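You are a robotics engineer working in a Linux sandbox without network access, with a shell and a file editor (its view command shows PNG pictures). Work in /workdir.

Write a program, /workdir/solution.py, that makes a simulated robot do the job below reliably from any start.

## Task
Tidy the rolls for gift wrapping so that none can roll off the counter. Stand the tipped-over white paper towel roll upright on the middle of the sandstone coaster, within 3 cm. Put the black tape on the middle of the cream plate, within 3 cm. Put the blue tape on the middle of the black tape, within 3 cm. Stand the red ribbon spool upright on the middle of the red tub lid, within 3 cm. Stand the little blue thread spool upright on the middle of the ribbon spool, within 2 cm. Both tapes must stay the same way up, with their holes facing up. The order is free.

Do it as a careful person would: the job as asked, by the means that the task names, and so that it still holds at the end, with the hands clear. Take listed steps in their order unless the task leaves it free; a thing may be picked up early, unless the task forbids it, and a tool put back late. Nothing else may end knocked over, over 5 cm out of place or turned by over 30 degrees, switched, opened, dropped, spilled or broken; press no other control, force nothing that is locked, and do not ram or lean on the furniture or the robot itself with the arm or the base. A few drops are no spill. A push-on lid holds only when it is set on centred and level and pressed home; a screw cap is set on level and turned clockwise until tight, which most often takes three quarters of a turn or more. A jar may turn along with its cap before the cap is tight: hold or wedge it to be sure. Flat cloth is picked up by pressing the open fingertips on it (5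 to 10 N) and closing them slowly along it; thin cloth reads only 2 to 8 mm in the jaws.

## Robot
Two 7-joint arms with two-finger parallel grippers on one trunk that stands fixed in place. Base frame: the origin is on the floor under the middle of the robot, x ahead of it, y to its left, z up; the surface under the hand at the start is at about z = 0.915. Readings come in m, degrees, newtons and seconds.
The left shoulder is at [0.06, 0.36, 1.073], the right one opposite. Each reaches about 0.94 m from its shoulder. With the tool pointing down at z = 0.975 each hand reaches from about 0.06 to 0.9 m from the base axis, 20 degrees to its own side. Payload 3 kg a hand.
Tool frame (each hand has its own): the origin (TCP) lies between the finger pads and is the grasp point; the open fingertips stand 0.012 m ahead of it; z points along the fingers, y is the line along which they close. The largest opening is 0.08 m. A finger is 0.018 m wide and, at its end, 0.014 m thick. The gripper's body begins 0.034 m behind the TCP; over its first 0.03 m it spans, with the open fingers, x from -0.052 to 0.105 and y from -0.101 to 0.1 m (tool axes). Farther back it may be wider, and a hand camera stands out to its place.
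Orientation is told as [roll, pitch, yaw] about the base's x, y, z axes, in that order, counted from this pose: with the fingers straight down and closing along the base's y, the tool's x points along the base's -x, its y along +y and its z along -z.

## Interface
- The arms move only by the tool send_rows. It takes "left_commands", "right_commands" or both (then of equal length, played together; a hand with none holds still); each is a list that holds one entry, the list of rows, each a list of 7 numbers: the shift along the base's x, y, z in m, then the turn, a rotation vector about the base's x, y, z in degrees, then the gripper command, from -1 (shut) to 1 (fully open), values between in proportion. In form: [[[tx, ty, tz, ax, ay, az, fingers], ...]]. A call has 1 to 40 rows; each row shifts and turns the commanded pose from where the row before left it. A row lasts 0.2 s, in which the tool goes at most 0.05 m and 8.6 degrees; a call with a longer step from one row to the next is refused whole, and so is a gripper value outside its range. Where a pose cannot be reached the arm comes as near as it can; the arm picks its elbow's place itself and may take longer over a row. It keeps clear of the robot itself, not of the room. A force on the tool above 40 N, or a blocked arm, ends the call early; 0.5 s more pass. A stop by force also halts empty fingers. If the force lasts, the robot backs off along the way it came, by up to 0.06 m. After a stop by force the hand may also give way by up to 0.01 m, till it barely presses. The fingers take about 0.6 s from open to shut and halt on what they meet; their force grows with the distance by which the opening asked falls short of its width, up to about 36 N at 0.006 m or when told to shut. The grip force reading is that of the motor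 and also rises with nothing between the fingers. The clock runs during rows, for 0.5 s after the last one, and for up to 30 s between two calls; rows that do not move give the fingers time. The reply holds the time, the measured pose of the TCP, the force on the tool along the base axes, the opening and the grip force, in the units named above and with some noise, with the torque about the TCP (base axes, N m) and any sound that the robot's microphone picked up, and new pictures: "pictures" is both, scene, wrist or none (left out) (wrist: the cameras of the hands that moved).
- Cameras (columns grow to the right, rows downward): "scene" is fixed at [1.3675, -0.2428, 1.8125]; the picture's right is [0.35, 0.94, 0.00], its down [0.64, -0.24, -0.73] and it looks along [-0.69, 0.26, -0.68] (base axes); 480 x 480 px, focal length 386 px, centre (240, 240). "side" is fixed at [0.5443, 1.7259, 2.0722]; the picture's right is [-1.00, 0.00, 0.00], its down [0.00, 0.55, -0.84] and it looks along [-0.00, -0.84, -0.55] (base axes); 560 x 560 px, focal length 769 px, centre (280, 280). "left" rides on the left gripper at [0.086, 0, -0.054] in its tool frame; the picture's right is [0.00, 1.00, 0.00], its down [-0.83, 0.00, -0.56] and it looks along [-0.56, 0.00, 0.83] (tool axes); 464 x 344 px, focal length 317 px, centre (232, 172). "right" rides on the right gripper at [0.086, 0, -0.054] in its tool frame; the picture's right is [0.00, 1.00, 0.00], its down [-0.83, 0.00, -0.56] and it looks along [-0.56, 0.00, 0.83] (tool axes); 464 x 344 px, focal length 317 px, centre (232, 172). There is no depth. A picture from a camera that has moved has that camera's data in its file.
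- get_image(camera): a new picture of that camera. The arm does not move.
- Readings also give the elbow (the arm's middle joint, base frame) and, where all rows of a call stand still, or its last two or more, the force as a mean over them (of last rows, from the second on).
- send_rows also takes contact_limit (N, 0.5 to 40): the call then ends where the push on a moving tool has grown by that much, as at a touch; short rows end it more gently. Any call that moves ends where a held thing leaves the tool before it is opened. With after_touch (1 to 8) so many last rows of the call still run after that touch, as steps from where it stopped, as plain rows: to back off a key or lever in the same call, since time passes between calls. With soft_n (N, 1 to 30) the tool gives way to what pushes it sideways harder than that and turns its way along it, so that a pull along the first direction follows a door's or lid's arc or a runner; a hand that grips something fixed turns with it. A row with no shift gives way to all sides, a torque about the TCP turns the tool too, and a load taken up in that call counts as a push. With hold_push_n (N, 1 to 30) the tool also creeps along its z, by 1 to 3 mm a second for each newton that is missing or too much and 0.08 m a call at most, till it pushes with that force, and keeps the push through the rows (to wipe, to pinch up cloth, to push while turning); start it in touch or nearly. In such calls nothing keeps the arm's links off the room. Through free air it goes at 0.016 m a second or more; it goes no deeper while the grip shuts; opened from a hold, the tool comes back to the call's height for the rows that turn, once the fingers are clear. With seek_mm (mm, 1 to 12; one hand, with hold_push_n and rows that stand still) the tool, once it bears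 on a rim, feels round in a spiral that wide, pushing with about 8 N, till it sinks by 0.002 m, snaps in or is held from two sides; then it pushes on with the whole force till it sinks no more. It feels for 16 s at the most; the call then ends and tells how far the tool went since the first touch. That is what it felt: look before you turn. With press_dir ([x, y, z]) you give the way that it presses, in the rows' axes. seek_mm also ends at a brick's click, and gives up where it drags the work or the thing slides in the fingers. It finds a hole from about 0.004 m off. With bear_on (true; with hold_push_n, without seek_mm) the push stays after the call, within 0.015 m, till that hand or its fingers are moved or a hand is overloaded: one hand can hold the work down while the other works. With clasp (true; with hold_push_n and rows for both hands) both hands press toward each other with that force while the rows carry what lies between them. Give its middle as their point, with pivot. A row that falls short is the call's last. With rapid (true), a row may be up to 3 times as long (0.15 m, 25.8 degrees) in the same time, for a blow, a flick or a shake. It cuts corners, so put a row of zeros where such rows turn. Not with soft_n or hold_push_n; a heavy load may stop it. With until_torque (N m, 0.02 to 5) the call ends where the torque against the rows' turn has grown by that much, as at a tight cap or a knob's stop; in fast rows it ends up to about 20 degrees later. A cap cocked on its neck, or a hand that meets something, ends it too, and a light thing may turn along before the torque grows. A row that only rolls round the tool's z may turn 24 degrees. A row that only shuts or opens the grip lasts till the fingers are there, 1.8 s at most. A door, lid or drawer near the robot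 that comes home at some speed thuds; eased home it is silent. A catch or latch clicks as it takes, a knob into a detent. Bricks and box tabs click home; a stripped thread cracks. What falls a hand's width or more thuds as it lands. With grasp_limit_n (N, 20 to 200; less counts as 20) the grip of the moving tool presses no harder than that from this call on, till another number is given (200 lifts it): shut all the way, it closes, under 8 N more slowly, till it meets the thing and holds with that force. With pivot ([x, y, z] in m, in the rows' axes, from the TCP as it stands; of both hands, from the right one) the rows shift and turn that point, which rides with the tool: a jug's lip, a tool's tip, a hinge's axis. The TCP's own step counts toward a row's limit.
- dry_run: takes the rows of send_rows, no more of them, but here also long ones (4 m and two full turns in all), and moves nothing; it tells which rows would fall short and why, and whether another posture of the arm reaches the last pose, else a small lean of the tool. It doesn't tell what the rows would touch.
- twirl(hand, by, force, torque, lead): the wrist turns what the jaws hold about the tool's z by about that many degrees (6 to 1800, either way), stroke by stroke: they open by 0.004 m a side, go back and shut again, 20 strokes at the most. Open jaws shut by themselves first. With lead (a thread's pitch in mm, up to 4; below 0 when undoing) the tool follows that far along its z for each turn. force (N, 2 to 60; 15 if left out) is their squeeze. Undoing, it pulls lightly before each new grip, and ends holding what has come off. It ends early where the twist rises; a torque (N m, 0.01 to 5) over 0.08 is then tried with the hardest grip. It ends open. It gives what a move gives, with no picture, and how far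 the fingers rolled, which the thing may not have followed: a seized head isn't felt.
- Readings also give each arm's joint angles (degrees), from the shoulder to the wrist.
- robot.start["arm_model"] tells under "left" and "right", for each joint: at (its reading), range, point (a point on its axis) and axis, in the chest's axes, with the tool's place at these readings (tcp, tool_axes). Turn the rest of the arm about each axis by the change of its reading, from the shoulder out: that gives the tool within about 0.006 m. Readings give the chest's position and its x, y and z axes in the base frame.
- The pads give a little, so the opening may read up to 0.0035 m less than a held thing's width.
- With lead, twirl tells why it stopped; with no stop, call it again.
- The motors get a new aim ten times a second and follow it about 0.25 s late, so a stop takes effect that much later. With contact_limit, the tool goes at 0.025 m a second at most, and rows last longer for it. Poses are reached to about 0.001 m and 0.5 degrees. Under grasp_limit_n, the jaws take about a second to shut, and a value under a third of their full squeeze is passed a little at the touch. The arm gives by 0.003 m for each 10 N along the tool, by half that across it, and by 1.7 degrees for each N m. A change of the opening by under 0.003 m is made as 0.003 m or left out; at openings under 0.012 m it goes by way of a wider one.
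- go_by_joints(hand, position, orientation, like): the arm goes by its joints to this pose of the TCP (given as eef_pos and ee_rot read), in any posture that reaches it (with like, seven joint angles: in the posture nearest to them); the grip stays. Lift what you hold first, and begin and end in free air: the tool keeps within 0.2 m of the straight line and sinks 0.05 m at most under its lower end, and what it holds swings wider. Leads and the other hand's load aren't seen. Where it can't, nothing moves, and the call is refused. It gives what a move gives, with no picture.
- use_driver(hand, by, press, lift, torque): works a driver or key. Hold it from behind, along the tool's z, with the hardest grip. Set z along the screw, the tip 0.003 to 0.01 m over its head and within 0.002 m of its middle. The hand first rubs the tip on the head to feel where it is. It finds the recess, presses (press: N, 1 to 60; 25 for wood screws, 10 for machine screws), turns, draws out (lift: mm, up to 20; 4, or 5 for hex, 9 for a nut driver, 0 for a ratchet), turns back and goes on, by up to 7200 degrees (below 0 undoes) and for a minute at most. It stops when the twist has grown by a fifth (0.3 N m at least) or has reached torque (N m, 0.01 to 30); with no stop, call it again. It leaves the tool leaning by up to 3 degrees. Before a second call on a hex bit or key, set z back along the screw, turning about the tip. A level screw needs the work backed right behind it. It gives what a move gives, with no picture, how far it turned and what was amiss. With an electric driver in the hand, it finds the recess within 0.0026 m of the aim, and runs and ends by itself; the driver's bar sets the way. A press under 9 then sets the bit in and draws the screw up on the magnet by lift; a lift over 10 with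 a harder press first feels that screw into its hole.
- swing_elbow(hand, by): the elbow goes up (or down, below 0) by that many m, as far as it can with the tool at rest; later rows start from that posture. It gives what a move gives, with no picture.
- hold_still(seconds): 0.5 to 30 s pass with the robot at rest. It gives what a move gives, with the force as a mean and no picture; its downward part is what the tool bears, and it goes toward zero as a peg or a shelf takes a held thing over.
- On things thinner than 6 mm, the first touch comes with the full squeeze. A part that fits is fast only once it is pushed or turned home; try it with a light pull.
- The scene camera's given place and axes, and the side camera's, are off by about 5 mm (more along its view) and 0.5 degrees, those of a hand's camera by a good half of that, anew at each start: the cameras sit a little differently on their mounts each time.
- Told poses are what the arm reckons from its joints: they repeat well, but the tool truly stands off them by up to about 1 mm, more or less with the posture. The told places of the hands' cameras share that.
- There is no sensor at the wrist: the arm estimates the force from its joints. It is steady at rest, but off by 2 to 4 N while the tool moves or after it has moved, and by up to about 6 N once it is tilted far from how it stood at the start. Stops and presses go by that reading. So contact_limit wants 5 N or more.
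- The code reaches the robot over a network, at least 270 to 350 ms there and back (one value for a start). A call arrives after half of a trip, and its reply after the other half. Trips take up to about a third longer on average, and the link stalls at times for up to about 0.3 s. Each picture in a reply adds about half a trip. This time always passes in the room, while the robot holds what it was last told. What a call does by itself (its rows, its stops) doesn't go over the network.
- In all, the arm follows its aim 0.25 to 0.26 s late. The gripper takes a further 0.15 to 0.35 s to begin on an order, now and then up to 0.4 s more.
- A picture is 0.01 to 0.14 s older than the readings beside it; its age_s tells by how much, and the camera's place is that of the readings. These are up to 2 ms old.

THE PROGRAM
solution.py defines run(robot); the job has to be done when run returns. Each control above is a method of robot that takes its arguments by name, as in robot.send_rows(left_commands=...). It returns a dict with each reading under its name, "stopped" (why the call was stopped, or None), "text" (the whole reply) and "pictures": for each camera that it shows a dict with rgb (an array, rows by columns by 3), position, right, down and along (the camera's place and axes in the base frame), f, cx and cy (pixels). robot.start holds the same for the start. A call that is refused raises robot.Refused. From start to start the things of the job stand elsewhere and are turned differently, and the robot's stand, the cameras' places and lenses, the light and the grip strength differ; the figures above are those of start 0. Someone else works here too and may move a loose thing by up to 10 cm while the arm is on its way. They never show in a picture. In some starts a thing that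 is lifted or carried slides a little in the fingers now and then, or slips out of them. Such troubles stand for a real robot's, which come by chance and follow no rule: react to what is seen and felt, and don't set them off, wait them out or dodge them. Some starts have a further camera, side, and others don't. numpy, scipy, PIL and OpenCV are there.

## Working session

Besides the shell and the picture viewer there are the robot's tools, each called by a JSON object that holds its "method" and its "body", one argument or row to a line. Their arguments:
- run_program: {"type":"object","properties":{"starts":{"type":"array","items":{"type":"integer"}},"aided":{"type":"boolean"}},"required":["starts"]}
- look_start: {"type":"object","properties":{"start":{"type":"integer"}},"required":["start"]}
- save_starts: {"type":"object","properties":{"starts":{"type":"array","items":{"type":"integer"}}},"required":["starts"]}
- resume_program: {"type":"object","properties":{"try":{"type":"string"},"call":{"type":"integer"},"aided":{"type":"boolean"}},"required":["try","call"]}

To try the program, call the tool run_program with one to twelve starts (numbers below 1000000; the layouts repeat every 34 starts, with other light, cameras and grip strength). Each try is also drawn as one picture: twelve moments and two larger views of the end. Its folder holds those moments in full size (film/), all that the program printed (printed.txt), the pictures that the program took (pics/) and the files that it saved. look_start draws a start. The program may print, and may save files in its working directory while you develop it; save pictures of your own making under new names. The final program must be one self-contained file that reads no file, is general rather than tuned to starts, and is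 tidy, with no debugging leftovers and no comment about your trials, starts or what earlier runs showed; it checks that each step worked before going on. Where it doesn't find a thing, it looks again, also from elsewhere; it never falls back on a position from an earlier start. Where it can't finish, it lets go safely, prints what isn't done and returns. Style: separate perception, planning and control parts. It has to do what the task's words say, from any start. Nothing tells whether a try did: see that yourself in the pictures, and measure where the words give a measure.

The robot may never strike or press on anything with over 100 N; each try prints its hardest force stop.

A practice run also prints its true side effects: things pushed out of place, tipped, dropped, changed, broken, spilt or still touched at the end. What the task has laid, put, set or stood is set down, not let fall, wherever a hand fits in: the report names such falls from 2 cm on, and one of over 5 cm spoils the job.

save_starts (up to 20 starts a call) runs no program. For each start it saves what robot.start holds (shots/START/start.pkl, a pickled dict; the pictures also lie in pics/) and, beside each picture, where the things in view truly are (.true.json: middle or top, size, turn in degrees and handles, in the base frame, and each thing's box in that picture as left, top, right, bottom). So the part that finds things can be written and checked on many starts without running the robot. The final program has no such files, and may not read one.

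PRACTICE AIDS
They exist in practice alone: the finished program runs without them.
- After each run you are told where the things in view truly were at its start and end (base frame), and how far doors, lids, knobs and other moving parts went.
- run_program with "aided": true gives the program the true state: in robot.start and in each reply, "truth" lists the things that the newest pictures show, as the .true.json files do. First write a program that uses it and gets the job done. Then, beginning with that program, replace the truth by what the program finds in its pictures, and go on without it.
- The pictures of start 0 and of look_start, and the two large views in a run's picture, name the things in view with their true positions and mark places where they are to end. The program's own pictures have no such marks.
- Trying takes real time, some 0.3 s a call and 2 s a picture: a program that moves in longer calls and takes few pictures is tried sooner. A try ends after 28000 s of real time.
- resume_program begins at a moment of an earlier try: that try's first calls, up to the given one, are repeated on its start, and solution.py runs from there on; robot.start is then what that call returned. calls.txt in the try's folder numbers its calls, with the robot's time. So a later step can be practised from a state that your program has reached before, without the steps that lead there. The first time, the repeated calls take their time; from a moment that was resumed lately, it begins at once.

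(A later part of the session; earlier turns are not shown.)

```bash
cd /workdir && wc src/* && cat src/a_common.py src/b_camera.py src/c_things.py src/d_relief.py
```

```text
   85   308  2513 src/a_common.py
  150   837  7182 src/b_camera.py
  303  1892 14889 src/c_things.py
   70   417  3684 src/d_relief.py
  163   919  8051 src/d_sight.py
  128   855  6809 src/e_arm.py
  316  2205 17889 src/f_plan.py
   96   443  4356 src/g_rig.py
  333  1463 15000 src/h_job.py
 1644  9339 80373 total
"""Tidy the gift-wrapping rolls: stand the paper towel roll on its coaster, stack the two tapes
on the plate and the two spools on the tub's lid.

The file has four parts: perception (what is where), planning (how to move), control (moving
the arms and feeling what happens) and the job, which ties them together and checks each step.
Lengths are in metres and places in the robot's base frame.
"""
import copy
import functools
import itertools
from dataclasses import dataclass, field, replace

import cv2
import numpy as np
from scipy import ndimage, optimize
from scipy.spatial.transform import Rotation

cv2.setNumThreads(1)

HANDS = ('left', 'right')
SIDE = {'left': 1, 'right': -1}
UP = np.array([0., 0., 1.])
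TOOL_DOWN = np.diag([-1., 1., -1.])
COUNTER_Z = 0.915
BARRED = 1000.


def other(hand):
    return HANDS[1 - HANDS.index(hand)]


def unit(v):
    return v / (np.linalg.norm(v, axis=-1, keepdims=True) + 1e-12)


def heading(degrees):
    """The level direction at this angle from the base's x."""
    return np.array([np.cos(np.radians(degrees)), np.sin(np.radians(degrees)), 0.])


def bearing(v):
    return float(np.degrees(np.arctan2(v[1], v[0])))


def turn(axis, degrees):
    return Rotation.from_rotvec(np.radians(degrees) * np.asarray(axis, float)).as_matrix()


def across(axis):
    """Two directions at right angles to the axis and to each other."""
    first = unit(np.cross(axis, UP if abs(axis[2]) < 0.9 else [0., 1., 0.]))
    return first, np.cross(axis, first)


def gap(a, b):
    """The level distance between two points."""
    return float(np.hypot(a[0] - b[0], a[1] - b[1]))


@dataclass(frozen=True, eq=False)
class Pose:
    """The TCP's place and the tool's axes (as columns)."""
    p: np.ndarray
    R: np.ndarray

    @staticmethod
    def from_reading(position, angles):
        R = Rotation.from_euler('xyz', angles, degrees=True).as_matrix() @ TOOL_DOWN
        return Pose(np.array(position, float), R)

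    def shifted(self, by):
        return Pose(self.p + by, self.R)

    def at_height(self, z):
        return Pose(np.array([self.p[0], self.p[1], z]), self.R)

    def to_base(self, points):
        return self.p + np.asarray(points) @ self.R.T

    def to_tool(self, points):
        return (np.asarray(points) - self.p) @ self.R

    def step_to(self, other):
        """The shift and the turn (a rotation vector in degrees) that lead to the other pose."""
        return other.p - self.p, Rotation.from_matrix(other.R @ self.R.T).as_rotvec(degrees=True)


# ======================================================================================
# Perception: cameras
# ======================================================================================

class Grid:
    """Square cells over the part of the room in which the job is done."""
    LOW, HIGH = np.array([0.14, -0.90]), np.array([1.18, 0.86])

    def __init__(self, cell):
        self.cell = cell
        self.shape = tuple(np.round((self.HIGH - self.LOW) / cell).astype(int))

    def place(self, index):
        return self.LOW + np.asarray(index) * self.cell

    def index(self, points):
        return (np.asarray(points)[..., :2] - self.LOW) / self.cell


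class Shot:
    """One picture with its camera. `usable` is False where the hand or its load is in the way."""

    def __init__(self, camera, picture):
        self.camera, self.rgb = camera, picture['rgb']
        self.origin = np.array(picture['position'], float)
        self.axes = unit(np.array([picture['right'], picture['down'], picture['along']], float))
        self.f = picture['f']
        self.centre = np.array([picture['cx'], picture['cy']]) - 0.5
        self.usable = np.ones(self.rgb.shape[:2], np.uint8)
        self.colours, self.maps = None, {}

    def remounted(self, error):
        """This shot with the camera shifted (error[:3]) and turned (error[3:]) in its own axes."""
        shot = copy.copy(self)
        shot.origin = self.origin + error[:3] @ self.axes
        shot.axes = Rotation.from_rotvec(error[3:]).as_matrix().T @ self.axes
        return shot

    def project(self, points):
        local = (points - self.origin) @ self.axes.T
        return self.centre + self.f * local[..., :2] / np.maximum(local[..., 2:], 1e-3)

    def on_level(self, pixels, z):
        """Where the rays through these pixels meet the level z."""
        flat = (pixels - self.centre) / self.f
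        rays = flat @ self.axes[:2] + self.axes[2]
        return self.origin + rays * (z - self.origin[2]) / np.minimum(rays[..., 2:], -1e-3)

    def hide(self, corners):
        """Mark the convex body with these corners as being in the way."""
        pixels = np.clip(self.project(corners), -4000, 4000).astype(np.int32)
        cv2.fillConvexPoly(self.usable, cv2.convexHull(pixels), 0)

    def hide_balls(self, centres, radii):
        depths = (centres - self.origin) @ self.axes[2]
        for centre, radius, depth in zip(centres, radii, depths):
            if depth > 2 * radius:
                cv2.circle(self.usable, self.project(centre).astype(int).tolist(), int(self.f * radius / depth), 0, -1)

    def without(self, bodies):
        """This shot with more convex bodies in the way."""
        shot = copy.copy(self)
        shot.usable, shot.maps = self.usable.copy(), {}
        for corners in bodies:
            if np.any((corners - self.origin) @ self.axes[2] > 0.01):
                shot.hide(corners)
        return shot

    def homography(self, grid, z):
        """The map from the grid's (column, row) at the level z to pixels."""
        lens = np.array([[self.f, 0, self.centre[0]], [0, self.f, self.centre[1]], [0, 0, 1]])
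        plane = np.array([[0, grid.cell, 0], [grid.cell, 0, 0], np.r_[grid.LOW, z] - self.origin])
        return lens @ self.axes @ plane.T

    def from_above(self, image, grid, z):
        """An image of this camera as it would look from straight above if it lay at the level z."""
        H = self.homography(grid, z)
        flat = cv2.warpPerspective(image, H, grid.shape[::-1],
                                   flags=cv2.INTER_LINEAR | cv2.WARP_INVERSE_MAP)
        rows, columns = np.ogrid[:grid.shape[0], :grid.shape[1]]
        flat[H[2, 1] * rows < 0.01 - H[2, 2] - H[2, 0] * columns] = 0
        return flat

    def into_picture(self, image, grid, z):
        """The reverse of from_above."""
        return cv2.warpPerspective(image, self.homography(grid, z), self.rgb.shape[1::-1])


def speckles(shot, grid, z):
    """The counter's pattern as this shot shows it from above, and where the shot covers it."""
    grey = np.sqrt(cv2.cvtColor(shot.rgb, cv2.COLOR_RGB2GRAY).astype(np.float32))
    flat = shot.from_above(cv2.GaussianBlur(grey, (0, 0), 0.6), grid, z)
    covered = shot.from_above(shot.usable * np.uint8(255), grid, z) == 255
    weight = covered.astype(np.float32)

    def smooth(sigma):
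        return (cv2.GaussianBlur(flat * weight, (0, 0), sigma)
                / (cv2.GaussianBlur(weight, (0, 0), sigma) + 1e-6))
    return (smooth(0.7) - smooth(2.5)) * weight, covered


def match_speckles(shots, grid, half=9, reach=10):
    """Patches of the counter that two shots show: rows of (shot, place in it, shot, place)."""
    flats, covers = zip(*(speckles(shot, grid, COUNTER_Z) for shot in shots))
    square = np.ones((2 * half + 1,) * 2, np.uint8)
    covers = [cv2.erode(cover.astype(np.uint8), square) for cover in covers]
    wide, matches = half + reach, []
    for i, j in itertools.product(*(range(wide, n - wide, 2 * half) for n in grid.shape)):
        spot = np.r_[grid.place((i, j)), COUNTER_Z]
        seeing = sorted((k for k in range(len(shots)) if covers[k][i, j]),
                        key=lambda k: np.linalg.norm(shots[k].origin - spot))
        for a, b in itertools.product(seeing[:2], seeing[1:]):
            patch = flats[a][i - half:i + half + 1, j - half:j + half + 1]
            if a == b or patch.std() < 0.15:
                continue
            score = cv2.matchTemplate(flats[b][i - wide:i + wide + 1, j - wide:j + wide + 1],
                                      patch, cv2.TM_CCOEFF_NORMED)
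            _, best, _, (c, r) = cv2.minMaxLoc(score)
            if best > 0.7 and 0 < min(r, c) and max(r, c) < 2 * reach:
                peak = [n + (lo - hi) / (2 * (lo + hi - 2 * best) - 1e-9) for n, (lo, _, hi) in
                        ((r, score[r - 1:r + 2, c]), (c, score[r, c - 1:c + 2]))]
                matches.append([a, *spot[:2], b, *grid.place(np.add((i, j), peak) - reach)])
    return np.array(matches).reshape(-1, 6)


def calibrate(shots):
    """Find how each camera sits on its mount, from the counter's pattern in overlapping shots."""
    cameras = sorted({shot.camera for shot in shots})
    matches = match_speckles(shots, Grid(0.003))
    owner = matches[:, [0, 3]].astype(int)
    places = np.dstack([matches[:, [1, 4]], matches[:, [2, 5]], np.full(owner.shape, COUNTER_Z)])
    pixels = [shot.project(places[owner == k]) for k, shot in enumerate(shots)]
    spread = np.array([[0.003] * 3 + [0.005] * 3 if camera in HANDS else [0.007] * 3 + [0.009] * 3
                       for camera in cameras])

    def mounts(x):
        return dict(zip(cameras, x.reshape(-1, 6) * spread))

    def misfit(x):
        errors, hits = mounts(x), np.empty_like(places)
        for k, shot in enumerate(shots):
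            hits[owner == k] = shot.remounted(errors[shot.camera]).on_level(pixels[k], COUNTER_Z)
        return np.r_[(hits[:, 0, :2] - hits[:, 1, :2]).ravel() / 0.001, x]

    x = np.zeros(spread.size)
    for scale in (4., 1.):
        x = optimize.least_squares(misfit, x, loss='cauchy', f_scale=scale, max_nfev=15).x
    return mounts(x)


# ======================================================================================
# Perception: the things of the job
# ======================================================================================

@dataclass(frozen=True)
class Kind:
    """A round thing. A tape has a card core of radius `core`; a spool has `wound` between its ends."""
    name: str
    radius: float
    height: float
    colour: str
    core: float = 0.
    wound: str = None
    wound_radius: float = 0.
    squareness: float = 2.

    @property
    def flat(self):
        return self.height < 0.3 * self.radius

    @property
    def reach(self):
        return float(np.hypot(self.radius, self.height / 2))

    @property
    def colours(self):
        return (self.colour, self.wound) if self.wound else (self.colour,)


ROLL = Kind('paper towel roll', 0.035, 0.28, 'white')
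COASTER = Kind('coaster', 0.05, 0.007, 'tan')
BLACK_TAPE = Kind('black tape', 0.0575, 0.048, 'black', core=0.041)
BLUE_TAPE = Kind('blue tape', 0.056, 0.025, 'blue', core=0.041)
PLATE = Kind('plate', 0.092, 0.018, 'cream')
RIBBON = Kind('ribbon spool', 0.034, 0.04, 'white', wound='red', wound_radius=0.031)
THREAD = Kind('thread spool', 0.0145, 0.032, 'white', wound='blue', wound_radius=0.013)
LID = Kind('tub lid', 0.081, 0.01, 'red', squareness=5.)

FLANGE = 0.003
PLATE_WELL = 0.0115
TUB_HEIGHT = 0.093


@dataclass(frozen=True, eq=False)
class Thing:
    """Where a thing is: its middle, its axis and (for the lid) its turn about that axis."""
    kind: Kind
    centre: np.ndarray
    axis: np.ndarray = field(default_factory=UP.copy)
    spin: float = 0.
    quality: float = 1.
    weight: float = 0.

    @property
    def lean(self):
        return float(np.degrees(np.arccos(min(1., abs(self.axis[2])))))

    @property
    def half_height(self):
        """How far it extends above and below its middle."""
        up = min(1., abs(self.axis[2]))
        return self.kind.height / 2 * up + self.kind.radius * np.sqrt(1 - up * up)

    @property
    def seat(self):
        """The middle of the face on which another thing can stand."""
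        return self.centre + UP * (self.half_height - (PLATE_WELL if self.kind is PLATE else 0.))

    def rims(self, margin=0., count=16):
        """Points round both of its ends."""
        angles = np.linspace(0, 2 * np.pi, count, endpoint=False)[:, None]
        a, b = across(self.axis)
        ring = (self.kind.radius + margin) * (np.cos(angles) * a + np.sin(angles) * b)
        end = self.axis * (self.kind.height / 2 + margin)
        return self.centre + np.r_[ring + end, ring - end]

    def into_tool(self, pose):
        return replace(self, centre=pose.to_tool(self.centre), axis=self.axis @ pose.R)

    def out_of_tool(self, pose):
        return replace(self, centre=pose.to_base(self.centre), axis=pose.R @ self.axis)


def ramp(x, low, high):
    return np.clip((x - low) / (high - low), 0, 1)


def counter_colour(shot):
    """The mean colour of the speckled counter in this shot; None where too little of it shows."""
    small = cv2.resize(shot.rgb, None, fx=0.5, fy=0.5, interpolation=cv2.INTER_AREA) + np.float32(1)
    mean = cv2.GaussianBlur(small, (0, 0), 5)
    grain = cv2.GaussianBlur(np.abs(small - cv2.GaussianBlur(small, (0, 0), 3))[..., 1], (0, 0), 5)
    r, g, b = np.moveaxis(mean, 2, 0)
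    speckled = ((grain > 0.09 * g) & (r > 0.98 * g) & (r < 1.3 * g) & (b > 0.68 * g) & (b < 0.9 * r)
                & (cv2.erode(shot.usable, np.ones((21, 21), np.uint8))[::2, ::2] > 0))
    return np.median(mean[speckled], axis=0) if speckled.mean() > 0.08 else None


def sort_colours(shot, counter):
    """For each colour name, how well each pixel fits it (0 to 255), relative to the counter."""
    ratio = cv2.GaussianBlur(shot.rgb, (0, 0), 0.7) / counter.astype(np.float32)
    light = ratio.mean(axis=2)
    r, g, b = np.moveaxis(ratio / (light[..., None] + 0.03), 2, 0)
    cool = b - r
    colours = {
        'white': ramp(light, 1.0, 1.5) * ramp(cool, 0.09, 0.2) * ramp(cool, 0.7, 0.5),
        'cream': ramp(light, 0.95, 1.45) * ramp(cool, 0.02, 0.09) * ramp(cool, 0.45, 0.27),
        'tan': ramp(cool, -0.12, -0.24) * ramp(g, 0.72, 0.85) * ramp(light, 0.6, 0.85),
        'blue': ramp(cool, 0.55, 0.95),
        'red': ramp(r - g, 0.6, 1.1),
        'black': ramp(light, 0.9, 0.55) * ramp(np.abs(cool - 0.25), 0.6, 0.4)}
    return {name: (255 * fit).astype(np.uint8) for name, fit in colours.items()}


def colour_map(shot, names):
    """An image with the fit to any of the named colours in one channel and `usable` in the other."""
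    if names not in shot.maps:
        fit = functools.reduce(cv2.add, (shot.colours[name] for name in names))
        shot.maps[names] = np.dstack([fit, shot.usable * np.uint8(255)])
    return shot.maps[names]


def sample(shot, names, points):
    """The fit to these colours at the points (rows by columns by 3), and which of them show."""
    pixels = np.clip(shot.project(points), -9, 9999).astype(np.float32)
    values = cv2.remap(colour_map(shot, names), pixels, None, cv2.INTER_LINEAR)
    return values[..., 0] * np.float32(1 / 255), values[..., 1] == 255


def dot(a, b):
    return np.einsum('...i,...i', a, b)


class Guesses:
    """Many guesses at the pose of a thing, to be compared with pictures all at once.

    `ground` names the colour of what it stands on: edges of that colour do not show.
    """

    def __init__(self, kind, centres, axes, spins, ground=None):
        self.kind, self.centres, self.axes, self.spins, self.ground = kind, centres, axes, spins, ground

    def thing(self, index):
        return Thing(self.kind, self.centres[index], self.axes[index], float(self.spins[index]))

    def edges(self, eye, count):
        """Yield (colours, points, tangents, a point on the coloured side, which points count)."""
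        kind, centres, axes = self.kind, self.centres[:, None], self.axes[:, None]
        to_eye = eye - centres
        axes = axes * np.where(dot(to_eye, axes) < 0, -1, 1)[..., None]
        above = dot(to_eye, axes)
        a = unit(np.cross(np.where(np.abs(axes[..., 1:2]) < 0.9, [0., 1., 0.], [1., 0., 0.]), axes))
        angles = (np.arange(count) + 0.5)[:, None] * 2 * np.pi / count
        turned = angles - np.radians(self.spins)[:, None, None]
        out = (np.cos(angles) * a + np.sin(angles) * np.cross(axes, a)) / (
            np.abs(np.cos(turned)) ** kind.squareness
            + np.abs(np.sin(turned)) ** kind.squareness) ** (1 / kind.squareness)
        tangents = np.roll(out, 1, axis=1) - np.roll(out, -1, axis=1)
        face = centres + axes * kind.height / 2
        face_shows = np.broadcast_to(above > kind.height / 2, out.shape[:2])
        side_shows = dot(to_eye, out) > kind.radius

        def outline(radius, height):
            yield centres + axes * height / 2 + radius * out, tangents, side_shows != face_shows
            yield centres - axes * height / 2 + radius * out, tangents, side_shows
            sideways = to_eye - axes * above[..., None]
            cosine = np.minimum(radius / (np.sqrt(dot(sideways, sideways)) + 1e-9), 1)[..., None]
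            steps = int(np.ceil(count * height / (2 * np.pi * radius)))
            line = centres + ((np.arange(steps) + 0.5) / steps - 0.5)[:, None] * height * axes
            for sine in np.sqrt(1 - cosine ** 2), -np.sqrt(1 - cosine ** 2):
                flank = cosine * unit(sideways) + sine * np.cross(axes, unit(sideways))
                yield line + radius * flank, axes, np.repeat(cosine[..., 0] < 0.6, steps, axis=1)

        def behind_face(points):
            rays = points - eye
            hits = eye + rays * ((kind.height / 2 - above) / (dot(rays, axes) - 1e-9))[..., None]
            return face_shows[:, :1] & (dot(hits - face, hits - face) < (kind.radius + 0.002) ** 2)

        if not kind.flat and self.ground not in kind.colours:
            for points, along, counted in outline(kind.radius, kind.height):
                yield kind.colours, points, along, centres, counted
        if kind.wound and self.ground != kind.wound:
            for points, along, counted in outline(kind.wound_radius, kind.height - 2 * FLANGE):
                yield (kind.wound,), points, along, centres, counted & ~behind_face(points)
        if kind.wound or kind.flat:
            counted = face_shows & (side_shows | (self.ground != kind.colour))
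            yield (kind.colour,), face + kind.radius * out, tangents, face, counted
        if kind.core:
            yield (kind.colour,), face + kind.core * out, tangents, face + kind.radius * out, face_shows

    def contrast(self, shot, slack, count):
        """For each guess: the mean contrast along its edges, and the share of them that shows."""
        total = shown = wanted = 0
        for colours, points, tangents, inner, counted in self.edges(shot.origin, count):
            rays = points - shot.origin
            inward = unit(np.cross(tangents, rays))
            inward *= (np.sign(dot(inward, inner - points))
                       * np.maximum(slack, 1.2 * np.sqrt(dot(rays, rays)) / shot.f))[..., None]
            inside, inside_shows = sample(shot, colours, points + inward)
            outside, outside_shows = sample(shot, colours, points - inward)
            shows = counted & inside_shows & outside_shows
            total = total + np.sum((inside - outside) * shows, axis=1)
            shown, wanted = shown + shows.sum(axis=1), wanted + counted.sum(axis=1)
        return total / (shown + 1e-6), shown / (wanted + 1e-6)

    def evidence(self, shots, slack, count):
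        """How strongly the shots speak for each guess. Some may have the thing hidden from them."""
        total = np.zeros(len(self.centres))
        for shot in shots:
            contrast, share = self.contrast(shot, slack, count)
            total += np.maximum((contrast - 0.15) * np.sqrt(share), -0.03)
        return total


def showing(shots, centre, radius):
    """The shots in which some of this ball may show."""
    def shows(shot):
        depth = (centre - shot.origin) @ shot.axes[2]
        off = np.abs(shot.project(centre) - shot.centre) - shot.centre
        return depth > -radius and (depth < radius or off.max() < 1.3 * radius * shot.f / depth)
    return [shot for shot in shots if shows(shot)]


def judged(thing, shots, ground=None):
    """The thing with its quality (its contrast in the best shot) and the weight of all evidence."""
    guess = Guesses(thing.kind, thing.centre[None], thing.axis[None], np.array([thing.spin]), ground)
    slack = min(0.003, thing.kind.radius / 9)
    fits = [guess.contrast(shot, slack, 48) for shot in shots]
    quality = max([float(contrast[0] * min(1, share[0] / 0.3)) for contrast, share in fits] + [0.])
    return replace(thing, quality=quality, weight=float(guess.evidence(shots, slack, 48)[0]))


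def refine(thing, shots, shifts, tilts=(), spread=0.008, ground=None):
    """Improve a guess by shifts along and tilts about the given directions."""
    kind, random = thing.kind, np.random.default_rng(0)
    shots = showing(shots, thing.centre, kind.reach + spread)
    shifts, tilts = np.reshape(shifts, (-1, 3)), np.reshape(tilts, (-1, 3))
    spins = kind.squareness > 2
    count = len(shifts) + len(tilts) + spins

    def guesses(x):
        tilt = x[:, len(shifts):len(shifts) + len(tilts)] @ tilts / kind.reach
        return Guesses(kind, thing.centre + x[:, :len(shifts)] @ shifts,
                       unit(thing.axis + np.cross(tilt, thing.axis)),
                       thing.spin + 2 * np.degrees(x[:, -1] / kind.reach) * spins, ground)

    mean, cover = np.zeros(count), np.eye(count) * spread ** 2
    for slack in np.geomspace(0.6 * spread, 0.001, 3 + count):
        x = np.r_[[mean], random.multivariate_normal(mean, cover, 25 * count)]
        best = x[np.argsort(-guesses(x).evidence(shots, slack, 32))[:3 * count]]
        mean, cover = best.mean(axis=0), 1.5 * np.cov(best.T) + np.eye(count) * (0.3 * slack) ** 2
    return judged(guesses(mean[None]).thing(0), shots, ground)


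def promising(kind, axis, centres, shots, keep):
    """Those of the centres at which the shots best show the thing's colours, and others round it."""
    a, b = across(axis)
    ring = kind.radius * (0.5 if kind.wound else 0.85)
    if axis[2] > 0.5 and kind is not ROLL:
        inner = [ring * out + axis * kind.height / 2 for out in (a, b, -a, -b)]
        outer = [1.6 * kind.radius * out + axis * kind.height / 2 for out in (a, b, -a, -b)]
    else:
        inner = [axis * kind.height * along for along in (-0.4, -0.15, 0.15, 0.4)]
        outer = [1.6 * kind.radius * out + inner[end] for out in (a, -a) for end in (0, -1)]
    total, views = np.zeros(len(centres)), np.full(len(centres), 0.5)
    for part in np.array_split(np.arange(len(centres)), len(centres) // 10000 + 1):
        points = centres[part, None] + np.array(inner + outer)
        for shot in shots:
            fit, shows = sample(shot, kind.colours, points)
            total[part] += (np.where(shows, fit, 0.75)[:, :4].prod(axis=1) * shows[:, :4].any(axis=1)
                            * (1.05 - np.where(shows, fit, 0.3)[:, 4:].mean(axis=1)))
            views[part] += shows[:, :4].any(axis=1)
    order = np.argsort(-total / views)[:keep]
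    return centres[order[total[order] > 0.002]]


def search(kind, shots, level, middle, extent, lying=False, ground=None):
    """The best fit of a thing that stands or lies on this level near `middle`, or None."""
    step = min(0.01, kind.radius / 3.5)
    z = level + (kind.radius if lying else kind.height / 2)
    x, y = np.meshgrid(*(m + np.arange(-e, e + step / 2, step)
                         for m, e in zip(middle, np.broadcast_to(extent, 2))))
    centres = np.c_[x.ravel(), y.ravel(), np.full(x.size, z)]
    shots = showing(shots, np.r_[middle[:2], z], 1.4 * np.max(extent) + kind.reach)
    axes = [heading(a) for a in range(0, 180, 9 if kind is ROLL else 18)] if lying else [UP]
    options = []
    for axis in axes:
        kept = promising(kind, axis, centres, shots, 60 if lying else 500)
        options += [np.c_[kept, np.tile([*axis, spin], (len(kept), 1))]
                    for spin in ((0, 22, 45, 67) if kind.squareness > 2 else (0,))]
    options = np.concatenate(options)
    if not len(options):
        return None
    guesses = Guesses(kind, options[:, :3], options[:, 3:6], options[:, 6], ground)
    scores = guesses.evidence(shots, 0.7 * step, 16)
    fits, enough = [], max(0.03, 0.5 * scores.max())
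    while len(fits) < 3 and scores.max() > enough:
        guess = guesses.thing(np.argmax(scores))
        fits.append(refine(guess, shots, np.eye(3)[:2], [UP] * lying, 0.8 * step, ground))
        scores[np.linalg.norm(guesses.centres - guess.centre, axis=1) < min(kind.radius, 0.03)] = -1
    return max(fits, key=lambda fit: fit.weight, default=None)


# ======================================================================================
# Perception: everything else that stands on the counter
# ======================================================================================

def disc(radius):
    return cv2.getStructuringElement(cv2.MORPH_ELLIPSE, (2 * radius + 1,) * 2)


def bare_counter(shots, grid):
    """For each shot, the cells in which it sees the same speckles as a shot from elsewhere."""
    flats, covers = zip(*(speckles(shot, grid, COUNTER_Z) for shot in shots))
    flats = [np.tanh(flat / (0.7 * flat[cover].std() + 1e-6)) for flat, cover in zip(flats, covers)]

    def around(image):
        return cv2.GaussianBlur(image, (0, 0), 2.5)
    strengths = [np.sqrt(around(flat * flat) + 0.02) for flat in flats]
    agreed = np.zeros((len(shots),) + grid.shape, np.uint8)
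    for a, b in itertools.combinations(range(len(shots)), 2):
        if gap(shots[a].origin, shots[b].origin) > 0.11:
            same = (around(flats[a] * flats[b]) > 0.7 * strengths[a] * strengths[b]) & covers[a] & covers[b]
            agreed[[a, b]] |= cv2.morphologyEx(same.astype(np.uint8), cv2.MORPH_OPEN, disc(4))
    for mask in agreed:
        _, labels, stats, _ = cv2.connectedComponentsWithStats(mask)
        mask[stats[labels, cv2.CC_STAT_AREA] * grid.cell ** 2 < 0.007] = 0
    return agreed


def flat_paper(shots, grid):
    """The cells that look white from nearly everywhere."""
    white = sum(shot.from_above(shot.colours['white'] * shot.usable, grid, COUNTER_Z) > 128 for shot in shots)
    views = sum(shot.from_above(shot.usable * np.uint8(255), grid, COUNTER_Z) > 128 for shot in shots)
    return (white >= 3) & (white >= 0.6 * views)


class Relief:
    """How high things may stand on each cell, apart from the things of the job.

    The room along a ray that ends on bare counter is empty. All that is left over counts as
    taken, so that clear glass is kept clear of as well.
    """
    TALLEST = 0.30

    def __init__(self, shots, things):
        fine, self.grid = Grid(0.003), Grid(0.01)
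        rises = np.arange(0, self.TALLEST, 0.01, dtype=np.float32)
        empty = np.zeros((len(rises),) + self.grid.shape, bool)
        for shot, mask in zip(shots, bare_counter(shots, fine)):
            ends = shot.into_picture(cv2.erode(mask, disc(2)) * np.uint8(255), fine, COUNTER_Z)
            empty |= np.array([shot.from_above(ends, self.grid, COUNTER_Z + rise) > 200 for rise in rises])

        known = np.zeros(self.grid.shape, np.uint8)
        for thing in things:
            corners = np.round(self.grid.index(thing.rims(0.01))[:, ::-1]).astype(np.int32)
            cv2.fillConvexPoly(known, cv2.convexHull(corners), 1)
        paper = flat_paper([shot for shot in shots if shot.camera in HANDS], self.grid)
        self.counter = (empty[0] | (known > 0)) & ~paper
        front = int(np.percentile(self.counter.argmax(axis=0)[self.counter.any(axis=0)], 40))
        self.front = self.grid.place((front, 0))[0]
        unknown = cv2.dilate(known | paper, disc(1)) == 0
        unknown[:front + 3] = False

        # Columns that reach down to the counter, then what overhangs round them.
        columns = np.where(empty.any(axis=0), rises[empty.argmax(axis=0)], rises[-1]) * unknown
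        columns = cv2.morphologyEx(columns, cv2.MORPH_OPEN, disc(2))
        taken = ~empty & (rises[:, None, None] < cv2.dilate(columns, disc(2)))
        heights = (taken * (rises[:, None, None] + 0.01)).max(axis=0)
        # Slanting rays leave a pointed roof over each thing, which is cut down.
        self.heights = np.maximum(cv2.morphologyEx(heights, cv2.MORPH_OPEN, disc(4)), heights - 0.05)
```

```bash
cd /workdir && cat src/d_sight.py src/e_arm.py
```

```text
# ======================================================================================
# Perception: taking pictures and keeping track of the things
# ======================================================================================

GOOD_FIT = 0.45    # the quality that a thing needs to count as found
FAIR_FIT = 0.3     # and to count as still being where it was
BASES = (PLATE, COASTER, LID, BLACK_TAPE, BLUE_TAPE, RIBBON)
MOVABLE = (BLACK_TAPE, BLUE_TAPE, RIBBON, THREAD, ROLL)
# A finger from the side: (outward from its pad, along the tool).
FINGER_OUTLINE = ((-0.002, 0.014), (0.017, 0.014), (-0.002, -0.008), (0.005, -0.034),
                  (0.03, -0.034), (0.03, -0.018))


class Cameras:
    """Takes shots that are corrected for each camera's mount and colour cast."""

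    def __init__(self, rig):
        self.rig = rig
        self.fixed = [name for name in rig.reading['pictures'] if name not in HANDS]
        self.names = [*HANDS, *self.fixed]
        self.mounts, self.counter = {}, {}

    def raw(self, camera):
        shot = Shot(camera, self.rig.robot.get_image(camera=camera)['pictures'][camera])
        for hand in HANDS:
            if hand != camera:
                shot.hide_balls(*self.rig.balls(hand))
                continue
            pad = self.rig.opening(hand) / 2
            finger = np.array([[x, pad + y, z] for x in (-0.012, 0.012) for y, z in FINGER_OUTLINE])
            for side in (-1, 1):
                shot.hide(self.rig.pose(hand).to_base(finger * [1, side, 1]))
        return shot

    def corrected(self, shot):
        shot = shot.remounted(self.mounts[shot.camera])
        usual, now = self.counter[shot.camera], counter_colour(shot)
        shot.colours = sort_colours(shot, usual if now is None else usual * now.mean() / usual.mean())
        return shot

    def take_one(self, camera):
        return self.corrected(self.raw(camera))

    def take(self, cameras):
        return [self.take_one(camera) for camera in cameras]

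    def calibrated(self, shots):
        """Learn the mounts and colour casts from these raw shots, and return them corrected."""
        self.mounts = calibrate(shots)
        for camera in self.mounts:
            mine = [shot for shot in shots if shot.camera == camera]
            colours = [colour for colour in map(counter_colour, mine) if colour is not None]
            self.counter[camera] = np.median(colours or [mine[0].rgb.mean(axis=(0, 1))], axis=0)
        return [self.corrected(shot) for shot in shots]


def rests_on(thing, base):
    return (thing.kind in MOVABLE and thing.kind is not base.kind and thing.centre[2] > base.centre[2]
            and gap(thing.centre, base.centre) < base.kind.radius
            and abs(thing.centre[2] - thing.half_height - base.seat[2]) < 0.012)


class Scene:
    """Where the things that are not in a hand were last seen, and which of them are in doubt."""

    def __init__(self, rig):
        self.rig, self.things, self.lost = rig, {}, set()

    def pile_on(self, base):
        """The things that rest on this one, or on those."""
        first = [thing for thing in self.things.values() if rests_on(thing, base)]
        return first + [thing for lower in first for thing in self.pile_on(lower)]

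    def base_of(self, thing):
        return next((base for base in self.things.values() if rests_on(thing, base)), None)

    def note(self, thing):
        """Keep a sighting. What stood on the thing has moved with it; what was under it may have."""
        before = self.things.get(thing.kind)
        if before and gap(before.centre, thing.centre) > 0.015:
            for upper in self.pile_on(before):
                self.things[upper.kind] = replace(upper, centre=upper.centre + thing.centre - before.centre)
            if self.base_of(before):
                self.lost.add(self.base_of(before).kind)
        self.things[thing.kind] = thing
        self.lost.discard(thing.kind)
        return thing

    def clear_view(self, shots, kind):
        """The shots without what is held, and without the things that stand on this one."""
        bodies = [held.rims(0.004) for held in map(self.rig.held, HANDS) if held]
        if kind in self.things:
            bodies += [thing.rims(0.002) for thing in self.pile_on(self.things[kind])]
        return [shot.without(bodies) for shot in shots]

    def ground(self, thing):
        base = self.base_of(thing)
        return base.kind.colour if base else None

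    def candidates(self, kind, shots, middle, extent):
        """The best fit on the counter and on each thing there, both standing and lying."""
        if kind not in MOVABLE:
            return [search(kind, shots, COUNTER_Z + TUB_HEIGHT * (kind is LID), middle, extent)]
        above = [thing.kind for thing in self.pile_on(self.things[kind])] if kind in self.things else []
        bases = [base for base in self.things.values()
                 if base.kind in BASES and base.kind not in above + [kind] and base.lean < 20
                 and np.all(np.abs(base.centre - middle)[:2] < np.add(extent, base.kind.radius))]
        solid = [base for base in bases if base.kind.core < kind.radius]
        fits = []
        for lying in (False,) if kind.core else (False, True):
            fit = search(kind, shots, COUNTER_Z, middle, extent, lying)
            if fit and all(gap(fit.centre, base.centre) > base.kind.radius - 0.01 for base in solid):
                fits.append(fit)
            for base in bases:
                fit = search(kind, shots, base.seat[2], base.centre, base.kind.radius, lying, base.kind.colour)
                if fit and rests_on(fit, base):
                    fits.append(fit)
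        return fits

    def find(self, kind, shots, middle, extent):
        """Search a region for a thing in any posture. Returns it, or None."""
        shots = self.clear_view(shots, kind)
        fits = [fit for fit in self.candidates(kind, shots, np.r_[middle[:2], 0], extent)
                if fit and fit.quality > GOOD_FIT]
        if not fits:
            self.lost.add(kind)
            return None
        return self.note(max(fits, key=lambda fit: fit.weight))

    def track(self, kind, shots):
        """Look for a thing where it was, or slid from there. Returns it, or None."""
        known, shots = self.things[kind], self.clear_view(shots, kind)
        ground, lying = self.ground(known), known.lean > 55
        ends = [known.centre + end * kind.height / 2 * known.axis for end in (-1, 1)]
        ends_show = any(np.all(np.abs(shot.project(end) - shot.centre) < shot.centre - 20)
                        for shot in shots for end in ends)
        shifts = [unit(np.cross(known.axis, UP))] if lying and not ends_show else np.eye(3)[:2]
        near = refine(known, shots, shifts, [UP] * lying, 0.005, ground)
        slid = search(kind, shots, known.centre[2] - known.half_height, known.centre, 0.13, lying, ground)
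        if slid and slid.quality > GOOD_FIT and slid.weight > 1.25 * near.weight + 0.03:
            return self.note(slid)
        if near.quality > FAIR_FIT:
            return self.note(near)
        self.lost.add(kind)
        return None

    def look_closely(self, kind, shots):
        """Fit a thing's height and lean too, in case it has come to rest aslant on something."""
        known, shots = self.things[kind], self.clear_view(shots, kind)
        ground = self.ground(known)
        known = judged(known, shots, ground)
        free = refine(known, shots, np.eye(3), across(known.axis), 0.01, ground)
        if free.weight > 1.2 * known.weight + 0.05:
            self.things[kind] = free

    def in_hand(self, hand, shots):
        """The load as it sits in the jaws now, in case it has slid or turned between them."""
        pose, fit = self.rig.pose(hand), self.rig.held(hand)
        for spread in (0.02, 0.006):
            fit = refine(fit, shots, [fit.axis, unit(np.cross(fit.axis, pose.R[:, 1]))], [pose.R[:, 1]], spread)
        return fit.into_tool(pose) if fit.quality > GOOD_FIT else None


# ======================================================================================
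# Planning: the arm and the room round it
# ======================================================================================

FULL_OPENING = 0.08
CAMERA_PLACE = np.array([0.086, 0., -0.054])
CAMERA_LEAN = 34.

# Balls (x, y, z, radius) in the tool frame that cover the palm, the camera and the last links.
HAND_BALLS = np.array(
    [[0, y, z, 0.031] for y in (-0.075, -0.038, 0, 0.038, 0.075) for z in (-0.064, -0.088)]
    + [[0, y, -0.048, 0.018] for y in (-0.09, 0.09)]
    + [[0, y, -0.135, 0.03] for y in (-0.07, 0.07)]
    + [[0, 0, z, 0.048] for z in (-0.135, -0.175, -0.215, -0.26)]
    + [[0.094, 0, -0.065, 0.025], [0.055, 0, -0.085, 0.022], [-0.038, 0, -0.062, 0.022]])
# Balls (back from the wrist, sideways along its axis, radius) that cover the forearm.
FOREARM_BALLS = ((0, 0.015, 0.056), (0, -0.075, 0.056), (0.07, -0.085, 0.04), (0.12, -0.075, 0.04),
                 (0.17, -0.045, 0.052), (0.23, 0, 0.063), (0.29, 0, 0.063), (0.34, 0, 0.063))


def finger_balls(opening):
    return np.array([[0, side * (opening / 2 + out), z, radius] for side in (-1, 1)
                     for out, z, radius in ((0.007, 0.002, 0.011), (0.013, -0.022, 0.014))])


class Arm:
    """One arm's kinematics, for many postures at once. Joint angles are in radians."""

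    def __init__(self, model, chest, chest_axes):
        self.at, self.limits = np.radians(model['at']), np.radians(model['range'])
        self.points = np.array(model['point']) @ chest_axes + chest
        self.axes = unit(np.array(model['axis']) @ chest_axes)
        self.tcp = np.array(model['tcp']) @ chest_axes + chest
        self.tool = Rotation.from_matrix((np.array(model['tool_axes']) @ chest_axes).T).as_matrix()
        self.mirror = np.sign(self.axes[4] @ (self.points[3] - self.points[4]))
        self.skews = np.array([np.cross(np.eye(3), axis) for axis in self.axes])

    def forward(self, q):
        """The TCP's places, the tool's axes, and a point on and the direction of each joint."""
        angles = (q - self.at)[..., None, None]
        turns = np.eye(3) + np.sin(angles) * self.skews + (1 - np.cos(angles)) * (self.skews @ self.skews)
        R, shift = np.broadcast_to(np.eye(3), turns[:, 0].shape), 0
        points, axes = np.empty((2, len(q), 7, 3))
        for j in range(7):
            points[:, j], axes[:, j] = R @ self.points[j] + shift, R @ self.axes[j]
            R = R @ turns[:, j]
            shift = points[:, j] - R @ self.points[j]
        return R @ self.tcp + shift, R @ self.tool, points, axes

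    def follow(self, q, places, turns):
        """The postures along paths of the tool, by least joint motion, and how far each misses."""
        postures, misses = [], []
        for place, axes_wanted in zip(places.swapaxes(0, 1), turns.swapaxes(0, 1)):
            for attempt in range(3):
                p, R, points, axes = self.forward(q)
                error = np.c_[place - p, 0.15 * np.cross(R, axes_wanted, axis=1).sum(axis=2)]
                if attempt < 2:
                    J = np.concatenate([np.cross(axes, p[:, None] - points), 0.3 * axes], axis=2)
                    pull = np.linalg.solve(J.swapaxes(1, 2) @ J + 1e-4 * np.eye(6), error[..., None])
                    q = q + np.clip((J @ pull)[..., 0], -0.6, 0.6)
            postures.append(q)
            misses.append(np.linalg.norm(error, axis=1))
        return np.stack(postures, axis=1), np.stack(misses, axis=1)

    def strain(self, q):
        """The cost of postures near a joint's limit or near full stretch."""
        room = np.degrees(np.minimum(q - self.limits[:, 0], self.limits[:, 1] - q))
        room[..., 3] = np.minimum(room[..., 3], np.degrees(q[..., 3]) - 28)
        return 6 * np.sum(np.maximum(0, 1 - room / 14) ** 2, axis=-1) + BARRED * (room.min(axis=-1) < 2)

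    def balls(self, q, opening):
        """The centres (postures by balls by 3) and radii of balls that cover the arm and the hand."""
        p, R, points, axes = self.forward(q)
        tool = np.r_[finger_balls(opening), HAND_BALLS]
        shoulder, upper, elbow, wrist = (points[:, j] for j in (1, 2, 3, 4))
        arm = [((shoulder + upper) / 2, 0.07), (upper, 0.07)]
        arm += [(elbow + side * axes[:, 3], 0.064) for side in (-0.05, 0.05)]
        arm += [(wrist + self.mirror * (back * axes[:, 4] + side * axes[:, 5]), radius)
                for back, side, radius in FOREARM_BALLS]
        centres = np.concatenate([p[:, None] + tool[:, :3] @ R.swapaxes(1, 2),
                                  np.stack([centre for centre, _ in arm], axis=1)], axis=1)
        return centres, np.r_[tool[:, 3], [radius for _, radius in arm]]


def distance_from(thing, points):
    """How far the points are from the thing; below zero inside it. The lid includes its tub."""
    centre, radius, half = thing.centre, thing.kind.radius, thing.kind.height / 2
    if thing.kind is LID:
        centre, radius, half = centre - UP * TUB_HEIGHT / 2, 1.2 * radius, half + TUB_HEIGHT / 2
    offsets = points - centre
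    along = offsets @ thing.axis
    out = np.sqrt(np.maximum(dot(offsets, offsets) - along ** 2, 0)) - radius
    along = np.abs(along) - half
    return np.hypot(np.maximum(out, 0), np.maximum(along, 0)) + np.minimum(np.maximum(out, along), 0)


class Clutter:
    """Distances from what the relief holds."""

    def __init__(self, relief):
        self.relief, cell = relief, relief.grid.cell
        taken = np.arange(0.5, 42)[None, None] * cell < relief.heights[..., None]
        self.field = (ndimage.distance_transform_edt(~taken).astype(np.float32)
                      - ndimage.distance_transform_edt(taken).astype(np.float32) + (taken - np.float32(0.5))) * cell

    def distance(self, points):
        grid = self.relief.grid
        index = np.concatenate([grid.index(points), (points[..., 2:] - COUNTER_Z) / grid.cell - 0.5], -1)
        return ndimage.map_coordinates(self.field, np.moveaxis(index, -1, 0), order=1, mode='nearest')

    def height(self, points):
        index = np.moveaxis(self.relief.grid.index(points), -1, 0)
        return ndimage.map_coordinates(self.relief.heights, index, order=0, mode='nearest')


def closeness(gaps, wanted, weight, least):
    """The cost of coming nearer than wanted; nearer than `least` is barred."""
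    gaps = gaps.min(axis=-1)
    return weight * np.maximum(0, 1 - gaps / wanted) ** 2 + BARRED * (gaps < least)


def near_arm(points, radii, centres, sizes):
    """The cost of having balls near to those of the other arm."""
    gaps = [(np.sqrt(dot(points - centre, points - centre)) - radii).min(axis=-1) - size
            for centre, size in zip(centres, sizes) if size >= 0.025]
    return closeness(np.stack(gaps, axis=-1), 0.12, 10, 0.03)
```

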